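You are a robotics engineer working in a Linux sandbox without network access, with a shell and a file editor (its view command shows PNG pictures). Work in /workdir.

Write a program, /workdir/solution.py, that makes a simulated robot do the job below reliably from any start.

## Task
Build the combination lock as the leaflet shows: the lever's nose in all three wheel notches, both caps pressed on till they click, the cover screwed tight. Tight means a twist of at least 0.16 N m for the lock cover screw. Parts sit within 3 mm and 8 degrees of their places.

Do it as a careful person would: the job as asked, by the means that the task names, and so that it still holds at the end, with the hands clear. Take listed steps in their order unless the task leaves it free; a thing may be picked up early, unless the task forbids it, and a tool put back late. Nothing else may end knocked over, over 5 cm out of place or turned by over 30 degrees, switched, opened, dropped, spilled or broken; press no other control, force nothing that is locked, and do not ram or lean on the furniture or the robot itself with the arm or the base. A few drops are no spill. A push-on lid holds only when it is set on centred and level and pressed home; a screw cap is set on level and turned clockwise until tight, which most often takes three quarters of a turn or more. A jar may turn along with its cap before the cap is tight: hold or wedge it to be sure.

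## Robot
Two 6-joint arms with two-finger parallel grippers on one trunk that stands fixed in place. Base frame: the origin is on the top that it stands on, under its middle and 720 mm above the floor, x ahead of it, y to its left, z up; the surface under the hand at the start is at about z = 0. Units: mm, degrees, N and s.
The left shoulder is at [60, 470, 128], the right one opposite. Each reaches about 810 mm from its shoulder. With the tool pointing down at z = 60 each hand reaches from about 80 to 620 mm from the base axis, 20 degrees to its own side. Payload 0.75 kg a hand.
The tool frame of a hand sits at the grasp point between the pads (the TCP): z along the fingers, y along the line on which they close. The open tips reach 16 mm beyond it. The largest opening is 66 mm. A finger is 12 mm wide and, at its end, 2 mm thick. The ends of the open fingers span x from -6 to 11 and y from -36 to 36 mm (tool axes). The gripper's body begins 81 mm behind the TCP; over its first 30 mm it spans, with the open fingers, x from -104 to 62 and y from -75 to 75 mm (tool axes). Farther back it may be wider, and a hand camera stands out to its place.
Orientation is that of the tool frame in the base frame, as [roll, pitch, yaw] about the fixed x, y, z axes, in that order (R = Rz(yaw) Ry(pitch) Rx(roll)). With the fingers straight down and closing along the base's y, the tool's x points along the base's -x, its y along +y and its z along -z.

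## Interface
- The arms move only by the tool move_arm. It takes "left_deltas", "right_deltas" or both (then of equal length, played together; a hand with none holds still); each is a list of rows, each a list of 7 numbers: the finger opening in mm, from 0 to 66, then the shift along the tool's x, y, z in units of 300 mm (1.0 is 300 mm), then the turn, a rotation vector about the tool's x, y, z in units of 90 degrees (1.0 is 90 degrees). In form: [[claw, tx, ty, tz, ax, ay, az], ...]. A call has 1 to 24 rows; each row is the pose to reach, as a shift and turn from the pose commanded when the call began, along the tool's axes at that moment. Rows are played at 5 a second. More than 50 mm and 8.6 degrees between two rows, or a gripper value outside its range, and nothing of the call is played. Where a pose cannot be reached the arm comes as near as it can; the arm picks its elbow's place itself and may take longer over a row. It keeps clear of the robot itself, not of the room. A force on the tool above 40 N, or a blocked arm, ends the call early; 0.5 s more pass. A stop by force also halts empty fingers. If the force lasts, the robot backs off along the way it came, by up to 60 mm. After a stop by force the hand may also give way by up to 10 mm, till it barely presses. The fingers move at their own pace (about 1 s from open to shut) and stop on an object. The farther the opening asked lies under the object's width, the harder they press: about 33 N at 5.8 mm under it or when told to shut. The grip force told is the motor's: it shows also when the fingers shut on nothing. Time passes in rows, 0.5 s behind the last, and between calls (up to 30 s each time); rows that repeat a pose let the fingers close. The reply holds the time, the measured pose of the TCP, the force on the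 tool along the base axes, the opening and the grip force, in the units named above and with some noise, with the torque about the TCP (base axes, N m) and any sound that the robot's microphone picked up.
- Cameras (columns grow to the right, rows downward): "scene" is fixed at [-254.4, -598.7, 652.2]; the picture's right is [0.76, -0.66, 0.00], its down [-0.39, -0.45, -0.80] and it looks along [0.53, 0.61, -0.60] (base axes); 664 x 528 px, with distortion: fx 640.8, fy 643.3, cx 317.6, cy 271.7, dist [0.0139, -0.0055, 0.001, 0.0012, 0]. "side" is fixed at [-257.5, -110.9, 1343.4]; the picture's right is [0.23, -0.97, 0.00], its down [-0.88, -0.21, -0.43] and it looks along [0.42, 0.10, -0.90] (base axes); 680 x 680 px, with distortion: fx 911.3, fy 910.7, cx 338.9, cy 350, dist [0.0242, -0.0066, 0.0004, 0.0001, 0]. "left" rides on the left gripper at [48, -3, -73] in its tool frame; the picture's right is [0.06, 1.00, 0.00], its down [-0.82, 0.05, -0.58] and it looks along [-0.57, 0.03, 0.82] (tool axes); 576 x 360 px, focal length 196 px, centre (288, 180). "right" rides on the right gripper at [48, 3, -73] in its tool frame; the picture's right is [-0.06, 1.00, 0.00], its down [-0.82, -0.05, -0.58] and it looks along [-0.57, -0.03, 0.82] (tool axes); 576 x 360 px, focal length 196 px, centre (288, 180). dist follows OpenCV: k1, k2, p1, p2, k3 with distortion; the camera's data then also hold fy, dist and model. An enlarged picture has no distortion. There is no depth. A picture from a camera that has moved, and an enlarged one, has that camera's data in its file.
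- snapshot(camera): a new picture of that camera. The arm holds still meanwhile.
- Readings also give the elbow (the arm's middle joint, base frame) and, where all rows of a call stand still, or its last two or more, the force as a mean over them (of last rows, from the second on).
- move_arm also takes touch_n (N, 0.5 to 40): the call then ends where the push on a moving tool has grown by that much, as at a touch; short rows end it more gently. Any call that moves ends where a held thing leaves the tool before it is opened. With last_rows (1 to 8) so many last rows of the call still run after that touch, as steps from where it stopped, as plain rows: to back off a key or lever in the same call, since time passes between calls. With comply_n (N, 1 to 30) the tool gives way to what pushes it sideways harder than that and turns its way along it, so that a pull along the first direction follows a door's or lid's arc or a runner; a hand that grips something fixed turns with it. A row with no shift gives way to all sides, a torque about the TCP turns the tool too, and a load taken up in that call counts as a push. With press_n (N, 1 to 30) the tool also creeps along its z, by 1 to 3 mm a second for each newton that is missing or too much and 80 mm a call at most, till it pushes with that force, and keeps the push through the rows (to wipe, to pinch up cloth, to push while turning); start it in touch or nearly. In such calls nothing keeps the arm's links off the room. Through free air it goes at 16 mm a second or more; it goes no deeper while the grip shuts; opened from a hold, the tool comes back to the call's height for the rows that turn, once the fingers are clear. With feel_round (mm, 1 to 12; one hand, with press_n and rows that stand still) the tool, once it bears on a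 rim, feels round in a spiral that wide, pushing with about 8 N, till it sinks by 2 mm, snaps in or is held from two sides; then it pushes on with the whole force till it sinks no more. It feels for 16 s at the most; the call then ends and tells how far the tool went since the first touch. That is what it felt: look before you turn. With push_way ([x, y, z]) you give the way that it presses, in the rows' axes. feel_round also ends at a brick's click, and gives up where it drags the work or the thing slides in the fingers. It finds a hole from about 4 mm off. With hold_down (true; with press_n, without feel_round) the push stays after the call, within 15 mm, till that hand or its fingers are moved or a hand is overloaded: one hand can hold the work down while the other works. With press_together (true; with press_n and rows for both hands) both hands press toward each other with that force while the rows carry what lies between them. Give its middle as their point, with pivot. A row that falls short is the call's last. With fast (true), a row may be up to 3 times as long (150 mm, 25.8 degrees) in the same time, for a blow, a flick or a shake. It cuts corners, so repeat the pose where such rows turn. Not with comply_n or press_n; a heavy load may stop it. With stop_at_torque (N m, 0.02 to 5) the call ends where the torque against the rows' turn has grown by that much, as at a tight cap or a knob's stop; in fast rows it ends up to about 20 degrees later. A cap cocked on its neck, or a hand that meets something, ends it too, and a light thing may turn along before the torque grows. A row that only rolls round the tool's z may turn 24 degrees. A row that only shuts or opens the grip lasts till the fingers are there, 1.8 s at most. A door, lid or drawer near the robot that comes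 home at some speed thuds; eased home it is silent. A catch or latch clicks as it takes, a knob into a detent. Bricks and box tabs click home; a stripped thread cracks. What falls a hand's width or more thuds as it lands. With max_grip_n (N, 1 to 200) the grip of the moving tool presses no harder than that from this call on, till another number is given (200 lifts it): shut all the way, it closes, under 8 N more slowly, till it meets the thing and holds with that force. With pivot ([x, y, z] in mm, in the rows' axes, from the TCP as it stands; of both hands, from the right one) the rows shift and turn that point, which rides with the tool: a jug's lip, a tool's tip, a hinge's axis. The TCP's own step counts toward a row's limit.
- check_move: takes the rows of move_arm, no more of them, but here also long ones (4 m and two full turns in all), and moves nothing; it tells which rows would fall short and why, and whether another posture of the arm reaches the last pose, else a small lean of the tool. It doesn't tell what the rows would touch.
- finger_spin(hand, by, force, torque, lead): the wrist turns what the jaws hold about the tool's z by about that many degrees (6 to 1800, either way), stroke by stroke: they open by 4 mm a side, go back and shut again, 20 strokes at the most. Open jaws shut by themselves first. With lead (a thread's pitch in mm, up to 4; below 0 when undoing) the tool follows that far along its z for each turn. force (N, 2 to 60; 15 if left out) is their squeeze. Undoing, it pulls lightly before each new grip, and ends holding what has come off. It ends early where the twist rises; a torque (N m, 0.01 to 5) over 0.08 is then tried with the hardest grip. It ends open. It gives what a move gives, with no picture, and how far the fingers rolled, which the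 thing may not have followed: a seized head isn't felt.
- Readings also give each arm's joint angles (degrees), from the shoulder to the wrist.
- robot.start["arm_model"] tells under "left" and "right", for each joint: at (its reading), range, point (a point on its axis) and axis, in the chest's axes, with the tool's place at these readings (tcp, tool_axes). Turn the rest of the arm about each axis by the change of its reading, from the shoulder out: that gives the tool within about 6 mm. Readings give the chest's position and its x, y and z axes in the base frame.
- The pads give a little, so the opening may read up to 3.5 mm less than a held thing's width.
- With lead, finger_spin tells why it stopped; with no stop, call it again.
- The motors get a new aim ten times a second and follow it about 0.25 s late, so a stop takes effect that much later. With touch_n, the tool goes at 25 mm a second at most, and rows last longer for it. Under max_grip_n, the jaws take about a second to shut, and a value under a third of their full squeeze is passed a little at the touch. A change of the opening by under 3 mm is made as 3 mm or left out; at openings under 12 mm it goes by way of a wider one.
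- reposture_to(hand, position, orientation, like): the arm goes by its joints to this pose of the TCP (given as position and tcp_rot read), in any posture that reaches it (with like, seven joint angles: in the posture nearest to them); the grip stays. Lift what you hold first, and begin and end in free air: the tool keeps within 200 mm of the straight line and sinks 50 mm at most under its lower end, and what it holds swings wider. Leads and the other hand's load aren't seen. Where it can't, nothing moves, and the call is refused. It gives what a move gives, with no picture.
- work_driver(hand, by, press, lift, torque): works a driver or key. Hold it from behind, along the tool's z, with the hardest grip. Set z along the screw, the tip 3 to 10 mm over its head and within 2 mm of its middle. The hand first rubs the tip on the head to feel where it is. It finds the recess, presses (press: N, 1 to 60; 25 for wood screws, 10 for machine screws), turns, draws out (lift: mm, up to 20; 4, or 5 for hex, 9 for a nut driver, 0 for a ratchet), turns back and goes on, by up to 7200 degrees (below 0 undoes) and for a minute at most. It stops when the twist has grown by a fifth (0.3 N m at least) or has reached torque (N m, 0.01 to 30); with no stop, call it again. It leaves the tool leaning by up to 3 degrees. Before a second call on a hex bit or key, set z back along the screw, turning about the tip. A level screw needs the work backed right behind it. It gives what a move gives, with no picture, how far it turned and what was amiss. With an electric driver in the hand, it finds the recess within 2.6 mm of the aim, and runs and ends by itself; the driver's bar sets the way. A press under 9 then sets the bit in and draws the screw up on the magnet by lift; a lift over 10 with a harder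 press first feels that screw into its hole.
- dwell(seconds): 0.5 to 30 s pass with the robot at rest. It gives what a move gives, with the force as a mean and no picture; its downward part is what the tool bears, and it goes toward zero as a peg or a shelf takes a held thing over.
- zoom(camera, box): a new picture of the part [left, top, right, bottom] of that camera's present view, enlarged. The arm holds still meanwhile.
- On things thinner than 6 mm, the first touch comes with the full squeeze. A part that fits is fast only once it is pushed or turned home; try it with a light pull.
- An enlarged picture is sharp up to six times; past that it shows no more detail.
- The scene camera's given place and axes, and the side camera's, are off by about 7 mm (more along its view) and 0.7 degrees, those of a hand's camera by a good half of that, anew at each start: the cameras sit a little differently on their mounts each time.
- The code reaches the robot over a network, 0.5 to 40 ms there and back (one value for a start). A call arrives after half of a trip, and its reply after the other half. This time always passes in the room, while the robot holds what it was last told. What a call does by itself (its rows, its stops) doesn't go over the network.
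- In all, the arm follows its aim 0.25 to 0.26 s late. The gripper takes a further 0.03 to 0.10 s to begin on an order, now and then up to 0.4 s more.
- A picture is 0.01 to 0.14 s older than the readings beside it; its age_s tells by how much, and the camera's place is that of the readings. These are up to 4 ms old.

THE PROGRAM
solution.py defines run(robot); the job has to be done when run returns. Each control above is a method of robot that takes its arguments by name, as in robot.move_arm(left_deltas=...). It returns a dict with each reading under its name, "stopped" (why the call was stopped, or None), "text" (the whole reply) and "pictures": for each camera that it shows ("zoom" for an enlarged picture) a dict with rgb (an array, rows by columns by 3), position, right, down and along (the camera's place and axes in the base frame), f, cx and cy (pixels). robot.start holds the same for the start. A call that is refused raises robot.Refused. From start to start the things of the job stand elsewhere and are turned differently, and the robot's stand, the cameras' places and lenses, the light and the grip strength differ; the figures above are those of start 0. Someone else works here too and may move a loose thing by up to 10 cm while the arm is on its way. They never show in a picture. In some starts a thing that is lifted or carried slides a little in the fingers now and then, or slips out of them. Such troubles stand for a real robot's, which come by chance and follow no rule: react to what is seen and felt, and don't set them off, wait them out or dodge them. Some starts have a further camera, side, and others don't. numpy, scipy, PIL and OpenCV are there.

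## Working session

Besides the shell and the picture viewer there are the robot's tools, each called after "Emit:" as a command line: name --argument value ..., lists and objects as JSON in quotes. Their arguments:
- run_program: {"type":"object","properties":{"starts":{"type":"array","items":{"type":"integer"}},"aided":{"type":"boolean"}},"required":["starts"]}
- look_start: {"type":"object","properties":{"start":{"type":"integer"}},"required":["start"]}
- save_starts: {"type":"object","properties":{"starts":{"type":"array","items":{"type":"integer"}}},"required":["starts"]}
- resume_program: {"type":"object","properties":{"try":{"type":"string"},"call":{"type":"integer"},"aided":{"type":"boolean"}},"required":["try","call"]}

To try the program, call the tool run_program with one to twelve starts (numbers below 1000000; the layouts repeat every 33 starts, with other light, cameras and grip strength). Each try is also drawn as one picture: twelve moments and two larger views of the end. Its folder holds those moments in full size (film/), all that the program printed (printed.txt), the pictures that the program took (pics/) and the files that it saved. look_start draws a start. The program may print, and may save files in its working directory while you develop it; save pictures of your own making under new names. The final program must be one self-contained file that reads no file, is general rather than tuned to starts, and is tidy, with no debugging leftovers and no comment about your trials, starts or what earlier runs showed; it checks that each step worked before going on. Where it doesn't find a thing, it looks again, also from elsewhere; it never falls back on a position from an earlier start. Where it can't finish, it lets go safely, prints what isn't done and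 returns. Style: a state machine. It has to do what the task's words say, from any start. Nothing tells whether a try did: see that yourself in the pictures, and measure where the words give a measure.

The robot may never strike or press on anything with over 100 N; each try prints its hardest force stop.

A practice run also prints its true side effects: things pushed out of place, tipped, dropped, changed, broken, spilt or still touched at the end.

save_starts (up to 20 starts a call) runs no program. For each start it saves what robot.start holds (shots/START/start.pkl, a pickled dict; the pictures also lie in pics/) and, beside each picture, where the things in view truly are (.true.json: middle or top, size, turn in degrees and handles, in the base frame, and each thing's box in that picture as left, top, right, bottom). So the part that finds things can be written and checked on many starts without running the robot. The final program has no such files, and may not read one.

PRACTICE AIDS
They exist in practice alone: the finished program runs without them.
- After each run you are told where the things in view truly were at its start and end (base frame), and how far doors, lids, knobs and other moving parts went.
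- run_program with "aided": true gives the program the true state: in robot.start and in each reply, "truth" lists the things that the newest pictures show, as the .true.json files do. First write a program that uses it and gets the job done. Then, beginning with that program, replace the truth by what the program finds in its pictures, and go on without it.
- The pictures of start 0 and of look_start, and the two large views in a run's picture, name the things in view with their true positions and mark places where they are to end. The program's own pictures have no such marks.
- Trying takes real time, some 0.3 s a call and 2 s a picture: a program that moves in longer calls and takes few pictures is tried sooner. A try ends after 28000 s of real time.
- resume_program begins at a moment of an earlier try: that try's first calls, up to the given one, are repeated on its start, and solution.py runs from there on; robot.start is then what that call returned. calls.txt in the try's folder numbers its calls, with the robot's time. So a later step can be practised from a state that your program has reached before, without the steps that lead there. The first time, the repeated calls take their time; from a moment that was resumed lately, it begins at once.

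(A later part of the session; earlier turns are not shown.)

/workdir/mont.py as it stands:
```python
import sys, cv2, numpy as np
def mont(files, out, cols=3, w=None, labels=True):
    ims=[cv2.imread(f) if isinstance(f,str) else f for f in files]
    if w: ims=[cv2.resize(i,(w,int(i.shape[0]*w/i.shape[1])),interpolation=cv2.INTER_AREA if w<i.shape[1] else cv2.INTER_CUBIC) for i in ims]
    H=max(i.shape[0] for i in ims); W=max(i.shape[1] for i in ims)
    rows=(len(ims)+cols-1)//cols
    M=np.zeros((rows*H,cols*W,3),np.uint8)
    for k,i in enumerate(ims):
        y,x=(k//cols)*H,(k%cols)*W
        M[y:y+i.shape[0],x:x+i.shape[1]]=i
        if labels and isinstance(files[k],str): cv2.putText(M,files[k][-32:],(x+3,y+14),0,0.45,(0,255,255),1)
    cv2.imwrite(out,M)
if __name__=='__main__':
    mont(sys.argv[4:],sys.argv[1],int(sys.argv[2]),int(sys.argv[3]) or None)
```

```bash
cd /workdir && cat src/80_job.py
```

```text
# ---------------------------------------------------------------- the job

NUDGES = [(-1.3, 0), (1.3, 0), (0, 1.3), (0, -1.3), (0, 0), (-2.6, 0), (2.6, 0),
          (-1.5, 1.8), (1.5, -1.8), (-1.5, -1.8), (1.5, 1.8)]
TIGHT_TORQUE, DRIVER_PUSH, SCREW_HEAD, MAX_TROUBLES = 0.33, 13.0, (0, 0, 4.1), 12


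class Job(Handling):
    """The state machine: every state is a method that returns the next one."""

    def __init__(self, robot):
        super().__init__(robot)
        self.slack_screws = [part for part in self.bench.parts if part.kind is screw]
        self.driver_home = self.fetch = None
        self.shunned, self.troubles = [], []
        self.laps = self.pecks = self.rounds = self.clicks = 0
        self.tries = Counter()
        self.over_seat = self.felt_home = self.looked_closer = False

    def run(self, state):
        while state:
            try:
                if checkpoint(self, state): break #dev
                state = state()
            except (Trouble, ValueError, IndexError, cv2.error) as trouble:
                note_trouble(state, trouble) #dev
                state = self.recover(state, trouble)
        self.report()

    def recover(self, failed, trouble):
        """The state to go on with after a step has failed."""
        self.troubles.append(str(trouble))
        if self.move:
            self.shunned += [pose @ self.move.grip for pose in (self.move.start, self.move.goal)]
        if len(self.troubles) > MAX_TROUBLES + 4:
            return None
        if failed == self.inspect:
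            self.part.leads = [(self.lock @ self.part.seat @ shift(*self.part.shape.middle))[:2, 3]]
            return self.look_closer
        return self.clear if self.held is None or failed == self.put_back else self.put_back

    def count(self, step, most):
        """Give up on a step that keeps coming round."""
        self.tries[step] += 1
        if self.tries[step] > most:
            raise Trouble(f'too many tries to {step} the {self.part.name}')

    def report(self):
        undone = [f'fit the {part.name}' for part in self.bench.parts if not part.fitted]
        undone += [f'tighten {part.name}' for part in self.slack_screws]
        if self.driver_home is not None and not self.driver_is_home():
            undone.append('put the screwdriver back')
        if undone:
            print(f'Not done: {", ".join(undone)}. The last trouble: {self.troubles[-1]}.')
        else:
            print('The lock is built.')

    def driver_is_home(self):
        pose = self.bench.driver.pose
        return pose is not None and (norm(apply(pose, DRIVER.middle) - apply(self.driver_home, DRIVER.middle)) < 20
                                     and angle_between(pose[:3, Z], self.driver_home[:3, Z]) < 12)

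    # ------------------------------------------------------------ finding things

    def survey(self):
        """Photograph the bench with both hands, calibrate them and find all things."""
        views = []
        self.laps += 1
        self.move = None
        for arm in self.arms:
            self.park(self.partner(arm))
            arm.opening, arm.mount = WIDE_OPEN, arm.told_mount
            arm.regain_step()
            box = (SURVEY_BOX * np.tile(arm.frame, 2)).astype(int).tolist()
            for joints in survey_postures(arm, self.laps - 1):
                if not arm.follow(([joints], 40)):
                    raise Trouble('the arm was stopped during the survey')
                views.append(View(arm, self.link.call('zoom', camera=arm.side, box=box)['pictures']['zoom']))
            arm.follow(([arm.inverse(parking(arm))], 40))
        error = calibrate(self.arms, views)
        note('CAL', error, [arm.offset for arm in self.arms], [pose_step(shift(*-arm.shoulder) @ arm.stand) for arm in self.arms]) #dev
        if error > 1.5:
            raise Trouble('the cameras could not be calibrated')
        self.bench.take_stock(Survey(views), self.part)
        edge_maps.cache_clear()
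        self.tries.clear()
        return self.choose

    def choose(self):
        part = next((part for part in self.bench.parts if not part.fitted), self.bench.driver)
        if part is not self.part:
            self.part, self.shunned, self.clicks = part, [], self.link.clicks
            self.tries.clear()
        if not self.slack_screws and self.driver_is_home():
            return self.finish
        return self.plan

    def plan(self):
        """Choose arm and grip, and a place to set the part down if no one grip takes it all the way."""
        part, bench, finishers = self.part, self.bench, self.arms
        self.move = None
        if part.pose is None:
            return self.look_closer
        self.count('plan for', 10)
        if part is not bench.driver:
            goal = self.lock @ part.target
        elif self.slack_screws:
            finishers = [max(self.arms, key=lambda arm: norm(arm.shoulder - bench.lock.middle))]
            goal = shift(300, 0, 210) @ rot(Z, 90 * finishers[0].sign) @ rot(Y, 60) @ shift(z=-120)
        else:
            goal = self.driver_home
        hides_lock = part.kind is cover and norm(part.middle - bench.lock.middle) < 80
        for trim in (0, 8, 16):
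            self.space = bench.space(part, trim)
            self.space.shunned = self.shunned
            task = self.space, self.arms, finishers, part.kind, part.pose, goal, hides_lock or part.kind.leans(part.pose)
            move = plan_move(*task, [])
            if move.cost > 2 * MOVE_COST:
                move = plan_move(*task, self.stations())
            if np.isfinite(move.cost):
                break
        else:
            if not self.looked_closer:
                part.leads.insert(0, part.middle[:2])
                return self.look_closer
            raise Trouble(f'no grip leads the {part.name} to its place')
        self.move, part.pose = move, move.start
        m = move; note('PLAN', part.name, m.arm.side, round(m.cost, 1), 'final' if m.final else m.goal[:3, 3], 'tilts', [round(float(angle_between((p @ m.grip)[:3, 2], -UP))) for p in (m.start, m.goal)], m.arm.inverse(m.start @ m.grip).round(), m.arm.inverse(m.goal @ m.grip).round(), 'pt', inv(m.grip)[:3, 3]) #dev
        self.park(self.partner(move.arm))
        return self.preview if part.kind is cover and move.final else self.approach

    def preview(self):
        """Sight the lock from where the cover will go on, since the cover will hide it."""
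        seat = inv(self.lock) @ self.move.goal
        self.hover(self.arm, shift(z=HOVER) @ self.move.goal @ self.move.grip, jaw_opening(self.move.width))
        self.sight_lock()
        self.move.goal = self.lock @ seat
        return self.approach

    def approach(self):
        """Bring the open hand over the part and see exactly how it lies."""
        part, move = self.part, self.move
        self.hover(self.arm, shift(z=HOVER) @ part.pose @ move.grip, jaw_opening(move.width))
        view = look(self.arm, part.shape, part.pose, 10)
        spread = (3, 3, 0.7, 0.3, 0.3, 4)
        found = fit(part.shape, part.pose, [view], spread, 2.5, others=self.others)
        note('AT', part.name, round(found.score, 2), found.seen) #dev
        if part.kind in HOLLOW_KINDS:
            flipped = fit(part.shape, found.pose @ part.shape.flip, [view], spread, 1.5, others=self.others)
            note('  hollow', round(hollowness(part.shape, found.pose, [view], self.others), 2), 'flipped', round(flipped.score, 2), round(part.pose[2, 2], 1)) #dev
            if flipped.score - found.score > 0.3 * hollowness(part.shape, found.pose, [view], self.others) + 0.02:
                part.pose = flipped.pose
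                return self.plan
        if found.score < (0.25 if self.looked_closer else 0.42):
            part.leads.insert(0, part.middle[:2])
            return self.look_closer
        part.pose = found.pose
        return self.grasp

    def look_closer(self):
        """Go to the next spot where the part may be, and look at it from several sides."""
        part, bench, views = self.part, self.bench, []
        part.pose = self.move = None
        if not part.leads:
            raise Trouble(f'the {part.name} is not to be seen')
        spot = part.leads.pop(0)
        self.space = bench.space()
        point = np.r_[spot, min(self.space.height[map_cells(spot)], 85) + 5]
        arm, tools = max(((arm, self.space.vantages(arm, point)) for arm in self.arms),
                         key=lambda option: len(option[1]) - norm(option[0].shoulder - point) / 1000)
        self.park(self.partner(arm))
        arm.opening = WIDE_OPEN
        for tool in tools:
            self.travel(arm, tool)
            views.append(take_view(arm, point + (part.shape.radius + 25) * STAR))
        self.looked_closer = bench.identify(part, spot, views)
        return self.plan

    # ------------------------------------------------------------ picking and placing

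    def grasp(self):
        part, move, arm = self.part, self.move, self.arm
        grasp = part.pose @ move.grip
        clear = apply(part.pose, part.shape.corners)[:, Z].max() - apply(grasp, (0, 0, FINGER_TIP))[Z] + 3
        arm.land(grasp, 1.3, clear, tries=3)
        arm.grip(0)
        miss = apply(inv(arm.pose), grasp[:3, 3]) * (1, 0, 1)
        note('  grip', arm.read('grip_width'), arm.read('grip_force'), 'miss', miss) #dev
        if not -6 < arm.read('grip_width') - move.width < 1.5:
            raise Trouble(f'the fingers did not close on the {part.name} as they should')
        self.held = self.gripped = shift(*miss) @ inv(move.grip)
        self.looked_closer = False
        if part.kind is driver and self.driver_home is None:
            self.driver_home = part.pose
        self.rise(arm, HOVER)
        if move.final and part.kind is not driver:
            return self.align
        return self.hand_over if move.final and self.slack_screws else self.set_down

    def set_down(self):
        part, move, arm = self.part, self.move, self.arm
        self.carry(shift(z=24) @ move.goal)
        arm.land(shift(z=9) @ move.goal @ inv(self.held), 2.0, tries=2)
        corners = apply(move.goal, part.shape.corners)
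        part.pose = shift(z=min(self.space.height[map_cells(corners)].max() - corners[:, Z].min(), 0)) @ move.goal
        tool = part.pose @ inv(self.held)
        arm.go(shift(z=1 + self.least_lift(shift(z=1) @ tool, 4)) @ tool, 3)
        self.let_go()
        if part.kind.leans(part.pose):
            part.leads = [part.middle[:2]]
            return self.look_closer
        view = look(arm, part.shape, part.pose, 15)
        found = likeliest([fit(part.shape, part.pose, [view], (reach, reach, 0.3, 0.3, 0.3, 8), reach, others=self.others)
                           for reach in (2.5, 7)])
        note('DOWN', part.name, round(found.score, 2)) #dev
        part.pose, part.leads = found.pose, []
        return self.choose

    # ------------------------------------------------------------ fitting a part

    def align(self):
        part = self.part
        self.seat = shift(z=-part.drop) @ inv(self.lock) @ self.move.goal
        self.nudge, self.pecks, self.rounds, self.felt_home = np.zeros(2), 0, 0, False
        self.carry(shift(z=part.entry + 26) @ self.lock @ self.seat)
        self.over_seat = True
        self.arm.land(self.home(part.entry + 12), 1.0, tries=1)
        self.sight_held()
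        return self.enter

    def enter(self):
        """Bring the part onto its pin or into its hole."""
        part = self.part
        self.arm.land(self.home(part.entry + 3), 0.8)
        if not self.lower(part.entry - 5) and self.height() > part.entry - 2:
            return self.peck
        return {post_cap: self.press, lever_cap: self.press, screw: self.push_in}.get(part.kind, self.insert)

    def peck(self):
        """Lift off the rim and aim a little to the side."""
        arm = self.arm
        arm.go(self.home(self.part.entry + 12), 6)
        if self.pecks == (5 if self.part.kind is screw else len(NUDGES)):    # touches tip a screw in the fingers
            raise Trouble(f'the {self.part.name} does not find its way in')
        if not arm.in_step:
            arm.regain_step()
        self.sight_held()
        self.nudge = apply(rot(Z, heading(arm.pose[:3, X])), (*NUDGES[self.pecks], 0))[:2]
        self.pecks += 1
        note('  PECK', self.nudge) #dev
        return self.enter

    def press(self):
        """Push a cap on until it clicks."""
        for depth in (1, 4, 7, 10, 13):
            if self.link.clicks == self.clicks:
                self.lower(-depth)
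        if self.link.clicks == self.clicks:
            return self.peck
        self.arm.go(self.home(self.height()), 5)
        self.let_go()
        return self.inspect

    def push_in(self):
        """Push a screw down its hole until it stands on the thread."""
        self.nudge = np.zeros(2)
        for height in self.part.drop - np.array([2, 5, 8, 11]):
            self.lower(height)
            if self.height() > height + 5:
                break
        if self.height() > self.part.drop + 3:
            return self.peck
        self.arm.go(self.home(self.height() - 1), 3)
        self.let_go()
        return self.run_down

    def insert(self):
        """Take the part down as far as the fingers can follow it."""
        part = self.part
        lowest = self.least_lift(self.home(), part.drop + 1)
        beyond = 12 if part.kind is cover else 4    # the arm springs up as the lock takes the cover's weight
        for height in np.r_[np.arange(self.height() - 8, lowest + 2, -8), lowest]:
            if not (self.lower(height, beyond) or self.wiggle(beyond) and self.lower(height, beyond)):
                break
        if self.height() > lowest + 10:
            return self.peck
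        self.felt_home = self.height() < 2.5
        self.let_go()
        return self.inspect

    def run_down(self):
        """Turn the standing screw in with the fingertips, stroke by stroke."""
        opening, choices = jaw_opening(11), []
        self.over_seat, self.rounds = True, self.rounds + 1
        tools = rot(Z, np.arange(0, 360, 5)) @ shift(z=FINGER_TIP + 0.7) @ DOWN @ shift(x=-1)
        for arm in self.arms:
            rolls = np.nan_to_num(arm.inverse(self.lock @ self.part.seat @ tools)[:, 5], nan=999)
            tool = tools[abs(rolls + 150 * arm.sign).argmin()]
            cost = self.space.posture_cost(arm, shift(z=np.array([0, 45])) @ self.lock @ self.part.seat @ tool).max()
            choices.append((cost + (arm is not self.arm), arm, tool))
        _, arm, tool = min(choices, key=lambda choice: choice[0])
        self.move.arm = arm
        self.park(self.partner(arm))
        self.hover(arm, shift(z=30) @ self.lock @ self.part.seat @ tool, opening)
        self.sight_seated()
        arm.land(self.lock @ self.part.seat @ tool, 0.7, clear=12)
        for _ in range(8):
            if arm.grip(0) < 7 or not arm.roll(300 * arm.sign):
                break   # the fingers have slid off the head, as they do once it is seated
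            note('  stroke', arm.read('grip_width'), arm.read('torque'), (arm.pose @ inv(tool))[:3, 3] - (self.lock @ self.part.seat)[:3, 3]) #dev
            arm.grip(opening)
            arm.roll(-300 * arm.sign)
        self.let_go()
        return self.inspect

    def inspect(self):
        """See how the part sits in the lock; take it again if it sits wrong."""
        part = self.part
        self.over_seat = False
        view, height = self.sight_seated()
        if part.kind is screw and self.rounds < (3 if height > 3 else 1):
            return self.run_down
        if part.kind is wheel:
            part.pose = find_notch(part.pose, view, self.others)
        if not self.sits_well(height):
            part.pose = shift(z=-np.clip(height, 0, 2)) @ part.pose
            return self.plan
        if part.kind is bolt:
            self.follow_bolt(view)
        part.fitted = True
        self.bench.place_lock(self.lock)
        return self.choose

    def sits_well(self, height):
        kind = self.part.kind
        if kind in (post_cap, lever_cap):
            return self.link.clicks > self.clicks
        turn = pose_step(inv(self.lock @ self.seat) @ self.part.pose)[3:]
        note('TURN', turn, 'height', round(height, 1), self.felt_home) #dev
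        return (height < (6 if self.felt_home or kind is screw else 3.5)
                and (kind.round or abs(turn[Z]) < (2.5 if kind is wheel else 4))
                and (kind is not cover or norm(turn[:2]) < 1.3))

    def follow_bolt(self, view):
        """The lever and its cap go where the bolt's pin really is."""
        found = fit(BOLT, self.lock @ self.part.seat, [view], (0.7, 0.7, 0.05, 0.02, 0.02, 1), 1.5, others=self.others)
        change = inv(self.lock) @ found.pose @ inv(self.part.seat)
        note('BOLT', pose_step(inv(self.lock @ self.part.seat) @ found.pose)) #dev
        for rider in self.bench.parts:
            if rider.kind in (bolt, lever, lever_cap):
                rider.seat = shift(*apply(change, rider.seat[:3, 3]) - rider.seat[:3, 3]) @ rider.seat

    # ------------------------------------------------------------ the screwdriver

    def hand_over(self):
        """Pass the screwdriver to the hand that will hold it from behind."""
        move, taker = self.move, self.partner(self.arm)
        self.fetch = move
        self.carry(shift(z=14) @ move.goal)
        self.arm.land(move.goal @ inv(self.held), 2, tries=1)
        grips = rot(Z, np.array([90, 270])) @ AXIAL_GRIP
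        grip = grips[np.nanargmin(abs(taker.inverse(move.goal @ grips)[:, 5]))]
        self.take_over(Move(taker, move.goal, move.goal, grip, HANDLE_WIDTH), 100)
        return self.aim_driver

    def aim_driver(self):
        """Bring the tip over the head of the next screw."""
        arm, target = self.arm, self.slack_screws[0]
        self.count('aim', 14)
        head = apply(target.pose, SCREW_HEAD)
        pose = self.driving_pose(head)
        self.carry(shift(z=24) @ pose)
        arm.land(shift(z=10) @ pose @ inv(self.held), 1.0, tries=1)
        view = take_view(arm, head + 22 * STAR)
        self.sight_driver(view)
        found = fit(SCREW, target.pose, [view], (2, 2, 0.3, 0.1, 0.1, 0.1), 2.5, others=self.bench.others())
        note('  tip in hand', self.held[:3, 3] - self.gripped[:3, 3], 'head', round(found.score, 2), found.pose[:3, 3] - target.pose[:3, 3]) #dev
        target.pose = found.pose
        return self.tighten

    def tighten(self):
        """Press the tip into the head and turn until the torque rises."""
        arm, target = self.arm, self.slack_screws[0]
        head = apply(target.pose, SCREW_HEAD)
        pose = self.driving_pose(head)
        note('  lean', angle_between(pose[:3, 2], UP)) #dev
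        arm.land(shift(z=5) @ pose @ inv(self.held), 0.8)
        arm.go(shift(z=-1) @ pose @ inv(self.held), 3)
        note('  on', (arm.pose @ self.held)[:3, 3] - head, arm.read('wrist_force')) #dev
        arm.go(shift(z=-3) @ pose @ inv(self.held), 1, DRIVER_PUSH)
        note('  in', (arm.pose @ self.held)[:3, 3] - head, arm.read('wrist_force')) #dev
        joints = arm.inverse(shift(z=-3) @ pose @ rot(Z, -np.arange(4, 280, 4)) @ inv(self.held))
        if arm.send([arm.command_for(row, DRIVER_PUSH) for row in joints], stop_at_torque=TIGHT_TORQUE):
            arm.aim = joints[-1]
        stalled = 'torque' in (self.link.reading['stopped'] or '')
        tip = (arm.pose @ self.held)[:3, 3] - head
        note('TIGHTEN', stalled, tip, 'turned', arm.joints[5] - joints[0, 5], self.link.reading['stopped']) #dev
        self.check_hold()
        arm.go(shift(z=16) @ arm.pose, 4)
        if stalled and norm(tip[:2]) < 7 and tip[Z] < 3:
            self.slack_screws.pop(0)
        return self.aim_driver if self.slack_screws else self.hand_back

    def hand_back(self):
        """Give the screwdriver back to the hand that fetched it."""
        self.rise(self.arm, 20)
        self.carry(shift(z=14) @ self.move.start)
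        self.arm.land(self.move.start @ inv(self.held), 2, tries=1)
        fetch = self.fetch
        self.take_over(Move(fetch.arm, fetch.start, fetch.start, fetch.grip, fetch.width), 70)
        return self.set_down

    # ------------------------------------------------------------ backing out and ending

    def put_back(self):
        """After a failed step, set down what is still in the fingers."""
        self.arm.grip(0)
        if self.holding():
            self.over_seat = False
            if self.move.width == HANDLE_WIDTH:
                self.hand_back()
            else:
                self.rise(self.arm, max(self.part.mouth + 8 - apply(self.arm.pose @ self.held, self.part.shape.corners)[:, Z].min(), 0))
            self.move.goal = plan_retreat(self.space, self.move, self.part.kind, self.stations())
            self.set_down()
        return self.clear

    def clear(self):
        """Let go, and lift both hands away for a new look."""
        if self.move:
            if self.holding():
                self.feel_down()
            self.let_go()
            if self.over_seat:
                return self.inspect
        for arm in self.arms:
            self.rise(arm, max(170 - arm.pose[Z, 3], 0))
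            arm.regain_step()
            try:
                self.park(arm)
            except Trouble:
                arm.follow(([arm.inverse(parking(arm))], 25))
        return self.survey if len(self.troubles) < MAX_TROUBLES else None

    def finish(self):
        self.space = self.bench.space()
        for arm in self.arms:
            self.park(arm)


def run(robot):
    job = Job(robot)
    job.run(job.survey)
```

```bash
cd /workdir && sed -n 120,150p runs/030_start5/notes.txt | cut -c1-240; ls runs/030_start5 | tr '\n' ' ' | cut -c1-2500
```

```text
[125]   land [ 1.57 -1.79 -4.15] [-0.14  0.8  -0.62  0.12  0.08  0.03]
[127]   fit 38 DRIVER [-3.2   0.99  3.15 -0.67 -1.07 -0.01] score 0.30 n 280
[127]   fit 39 DRIVER [-3.9   0.43  0.9  -0.24 -1.12 -0.  ] score 0.28 n 268
[127]   fit 40 DRIVER [-3.91  1.66  1.63 -0.68  0.66 -0.  ] score 0.36 n 278
[127]   fit 41 DRIVER [-3.57  1.78  2.45 -0.64  1.24 -0.  ] score 0.42 n 272
[127]   fit 42 DRIVER [-1.24  1.3   1.67 -1.08  0.53 -0.01] score 0.34 n 261
[127]   fit 43 DRIVER [-0.07  0.04  0.19 -0.01  0.02 -0.  ] score 0.42 n 273
[127]   driver in hand [-2.93  1.36  9.3  -1.26  0.65 -0.03] 0.42
[127]   fit 44 SCREW [-0.31  0.04 -0.02  0.   -0.    0.  ] score 0.75 n 114
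[127]   tip in hand [-4.69  3.9  -9.49] head 0.75 [-0.31  0.04 -0.02]
[127] == tighten screwdriver call 848 t 1654.9 real 2449 cpu 27
[127]   lean 0.0
[128]   land [-0.18  0.64  1.13] [-0.01  0.1  -0.41  0.    0.45 -0.08]
[129]   land [1.35 0.33 1.41] [-0.12  0.24 -0.72 -0.08  0.45  0.16]
[130]   land [-0.02  1.12  1.19] [-0.02 -0.82  1.24 -0.05 -0.75  0.1 ]
[131]   land [0.22 0.63 1.15] [ 0.03 -0.56  0.78 -0.21 -0.54  0.17]
[132]   on [ 0.36 -0.1   6.25] [5.3, -12.1, 9.9]
[133]   in [0.24 0.05 6.54] [0.7, -2.1, 12.9]
[136] TIGHTEN False [ 3.46 -5.49  5.77] turned -272.2696454943999 None
[137] == aim_driver screwdriver call 858 t 1683.2 real 2564 cpu 27
[141]   land [ 0.55 -0.52 -0.46] [-0.13  0.52 -0.86  0.25  0.48 -0.06]
[143]   fit 45 DRIVER [-1.44  0.59  1.17 -0.53 -1.03  0.  ] score 0.35 n 272
[143]   fit 46 DRIVER [-3.78  0.33  0.8  -0.75 -0.19  0.  ] score 0.34 n 283
[143]   fit 47 DRIVER [ 0.26  0.46  2.25 -0.56 -0.29 -0.  ] score 0.36 n 271
[143]   fit 48 DRIVER [ 1.3   0.42  3.52 -0.55 -0.01  0.  ] score 0.32 n 256
[143]   fit 49 DRIVER [ 2.5   0.28  1.34 -0.56  0.68  0.  ] score 0.30 n 234
[143]   fit 50 DRIVER [-0.48  0.02 -0.36 -0.21 -0.89  0.01] score 0.39 n 265
[143]   driver in hand [-1.89  5.31 -0.76  1.93  0.74  0.04] 0.35
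[143]   fit 51 SCREW [ 0.06 -0.03 -0.02 -0.    0.   -0.  ] score 0.71 n 131
[143]   tip in hand [-10.     5.82  -8.77] head 0.71 [ 0.06 -0.03 -0.02]
[143] == tighten screwdriver call 864 t 1696.7 real 2580 cpu 28
calls.txt film film.png log.pkl notes.txt ov001.jpg ov002.jpg ov003.jpg ov004.jpg ov005.jpg ov006.jpg ov007.jpg ov008.jpg ov009.jpg ov010.jpg ov011.jpg ov012.jpg ov013.jpg ov014.jpg ov015.jpg ov016.jpg ov017.jpg ov018.jpg ov019.jpg ov020.jpg ov021.jpg ov022.jpg ov023.jpg ov024.jpg ov025.jpg ov026.jpg ov027.jpg ov028.jpg ov029.jpg ov030.jpg ov031.jpg ov032.jpg ov033.jpg ov034.jpg ov035.jpg ov036.jpg ov037.jpg ov038.jpg ov039.jpg ov040.jpg ov041.jpg ov042.jpg ov043.jpg ov044.jpg ov045.jpg ov046.jpg ov047.jpg ov048.jpg ov049.jpg ov050.jpg ov051.jpg ov052.jpg ov053.jpg ov054.jpg ov055.jpg ov056.jpg ov057.jpg ov058.jpg ov059.jpg ov060.jpg ov061.jpg ov062.jpg ov063.jpg ov064.jpg ov065.jpg ov066.jpg ov067.jpg ov068.jpg ov069.jpg ov070.jpg ov071.jpg ov072.jpg ov073.jpg ov074.jpg ov075.jpg ov076.jpg ov077.jpg ov078.jpg ov079.jpg ov080.jpg ov081.jpg ov082.jpg ov083.jpg ov084.jpg ov085.jpg ov086.jpg ov087.jpg ov088.jpg ov089.jpg ov090.jpg ov091.jpg ov092.jpg ov093.jpg ov094.jpg ov095.jpg ov096.jpg ov097.jpg ov098.jpg ov099.jpg ov100.jpg ov101.jpg ov102.jpg ov103.jpg ov104.jpg ov105.jpg ov106.jpg ov107.jpg ov108.jpg ov109.jpg ov110.jpg ov111.jpg ov112.jpg ov113.jpg ov114.jpg ov115.jpg ov116.jpg ov117.jpg ov118.jpg ov119.jpg ov120.jpg ov121.jpg ov122.jpg ov123.jpg pics printed.txt solution.py state_721.pkl state_731.pkl state_745.pkl state_759.pkl state_767.pkl state_808.pkl state_810.pkl state_818.pkl state_831.pkl state_842.pkl state_858.pkl state_871.pkl state_886.pkl state_902.pkl state_918.pkl state_931.pkl state_947.pkl state_961.pkl state_976.pkl state_988.pkl state_998.pkl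 
```

```bash
cd /workdir && sed -n 100,121p runs/030_start5/notes.txt | cut -c1-240; cd runs/030_start5 && python3 /workdir/mont.py /tmp/m1.jpg 3 600 ov037.jpg ov043.jpg ov050.jpg ov071.jpg ov106.jpg ov113.jpg
```

```text
[103]   fit 30 DRIVER [ 1.32  0.5  -0.2  -1.38  2.73  0.  ] score 0.49 n 116
[103]   in giver [-3.5  -1.93 -0.06 -1.38  2.73  0.  ] 0.49
[110] == aim_driver screwdriver call 831 t 1606.8 real 2272 cpu 27
[112]   land [ 1.5  -1.61 -4.01] [-0.17  1.26 -1.49  0.21  0.8  -0.01]
[114]   fit 31 DRIVER [-1.16 -0.33  0.   -0.57 -1.   -0.  ] score 0.44 n 274
[114]   fit 32 DRIVER [-1.49 -0.36 -4.63 -0.54 -0.94 -0.  ] score 0.44 n 280
[114]   fit 33 DRIVER [ 0.34  0.08  1.41 -0.09 -1.6  -0.  ] score 0.38 n 268
[114]   fit 34 DRIVER [ 1.69  0.14  1.86 -0.   -1.14 -0.  ] score 0.35 n 262
[114]   fit 35 DRIVER [ 2.96  0.41 -2.55 -0.26 -0.49 -0.  ] score 0.33 n 250
[114]   fit 36 DRIVER [-0.22  0.14 -0.1  -0.15 -0.22 -0.  ] score 0.45 n 274
[114]   driver in hand [-1.09  3.53  0.13  1.22  0.73  0.  ] 0.44
[114]   fit 37 SCREW [-0.71  0.15 -0.01  0.   -0.    0.  ] score 0.76 n 114
[114]   tip in hand [-3.53  1.09 -0.13] head 0.76 [-0.71  0.15 -0.01]
[114] == tighten screwdriver call 835 t 1613.8 real 2288 cpu 27
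[114]   lean 0.0
[115]   land [ 0.22 -0.43  0.14] [ 0.05  0.   -0.03 -0.14 -0.12  0.07]
[116]   on [-0.86 -0.95  1.9 ] [5.2, -15.9, 6.9]
[117]   in [-0.83 -0.65  2.1 ] [1.8, -5.7, 11.0]
[120] TIGHTEN False [ 7.38 -0.1  -1.84] turned -270.00810862985054 None
[121] == aim_driver screwdriver call 842 t 1641.5 real 2413 cpu 27
[125]   land [ 1.57 -1.79 -4.15] [-0.14  0.8  -0.62  0.12  0.08  0.03]
[127]   fit 38 DRIVER [-3.2   0.99  3.15 -0.67 -1.07 -0.01] score 0.30 n 280
```

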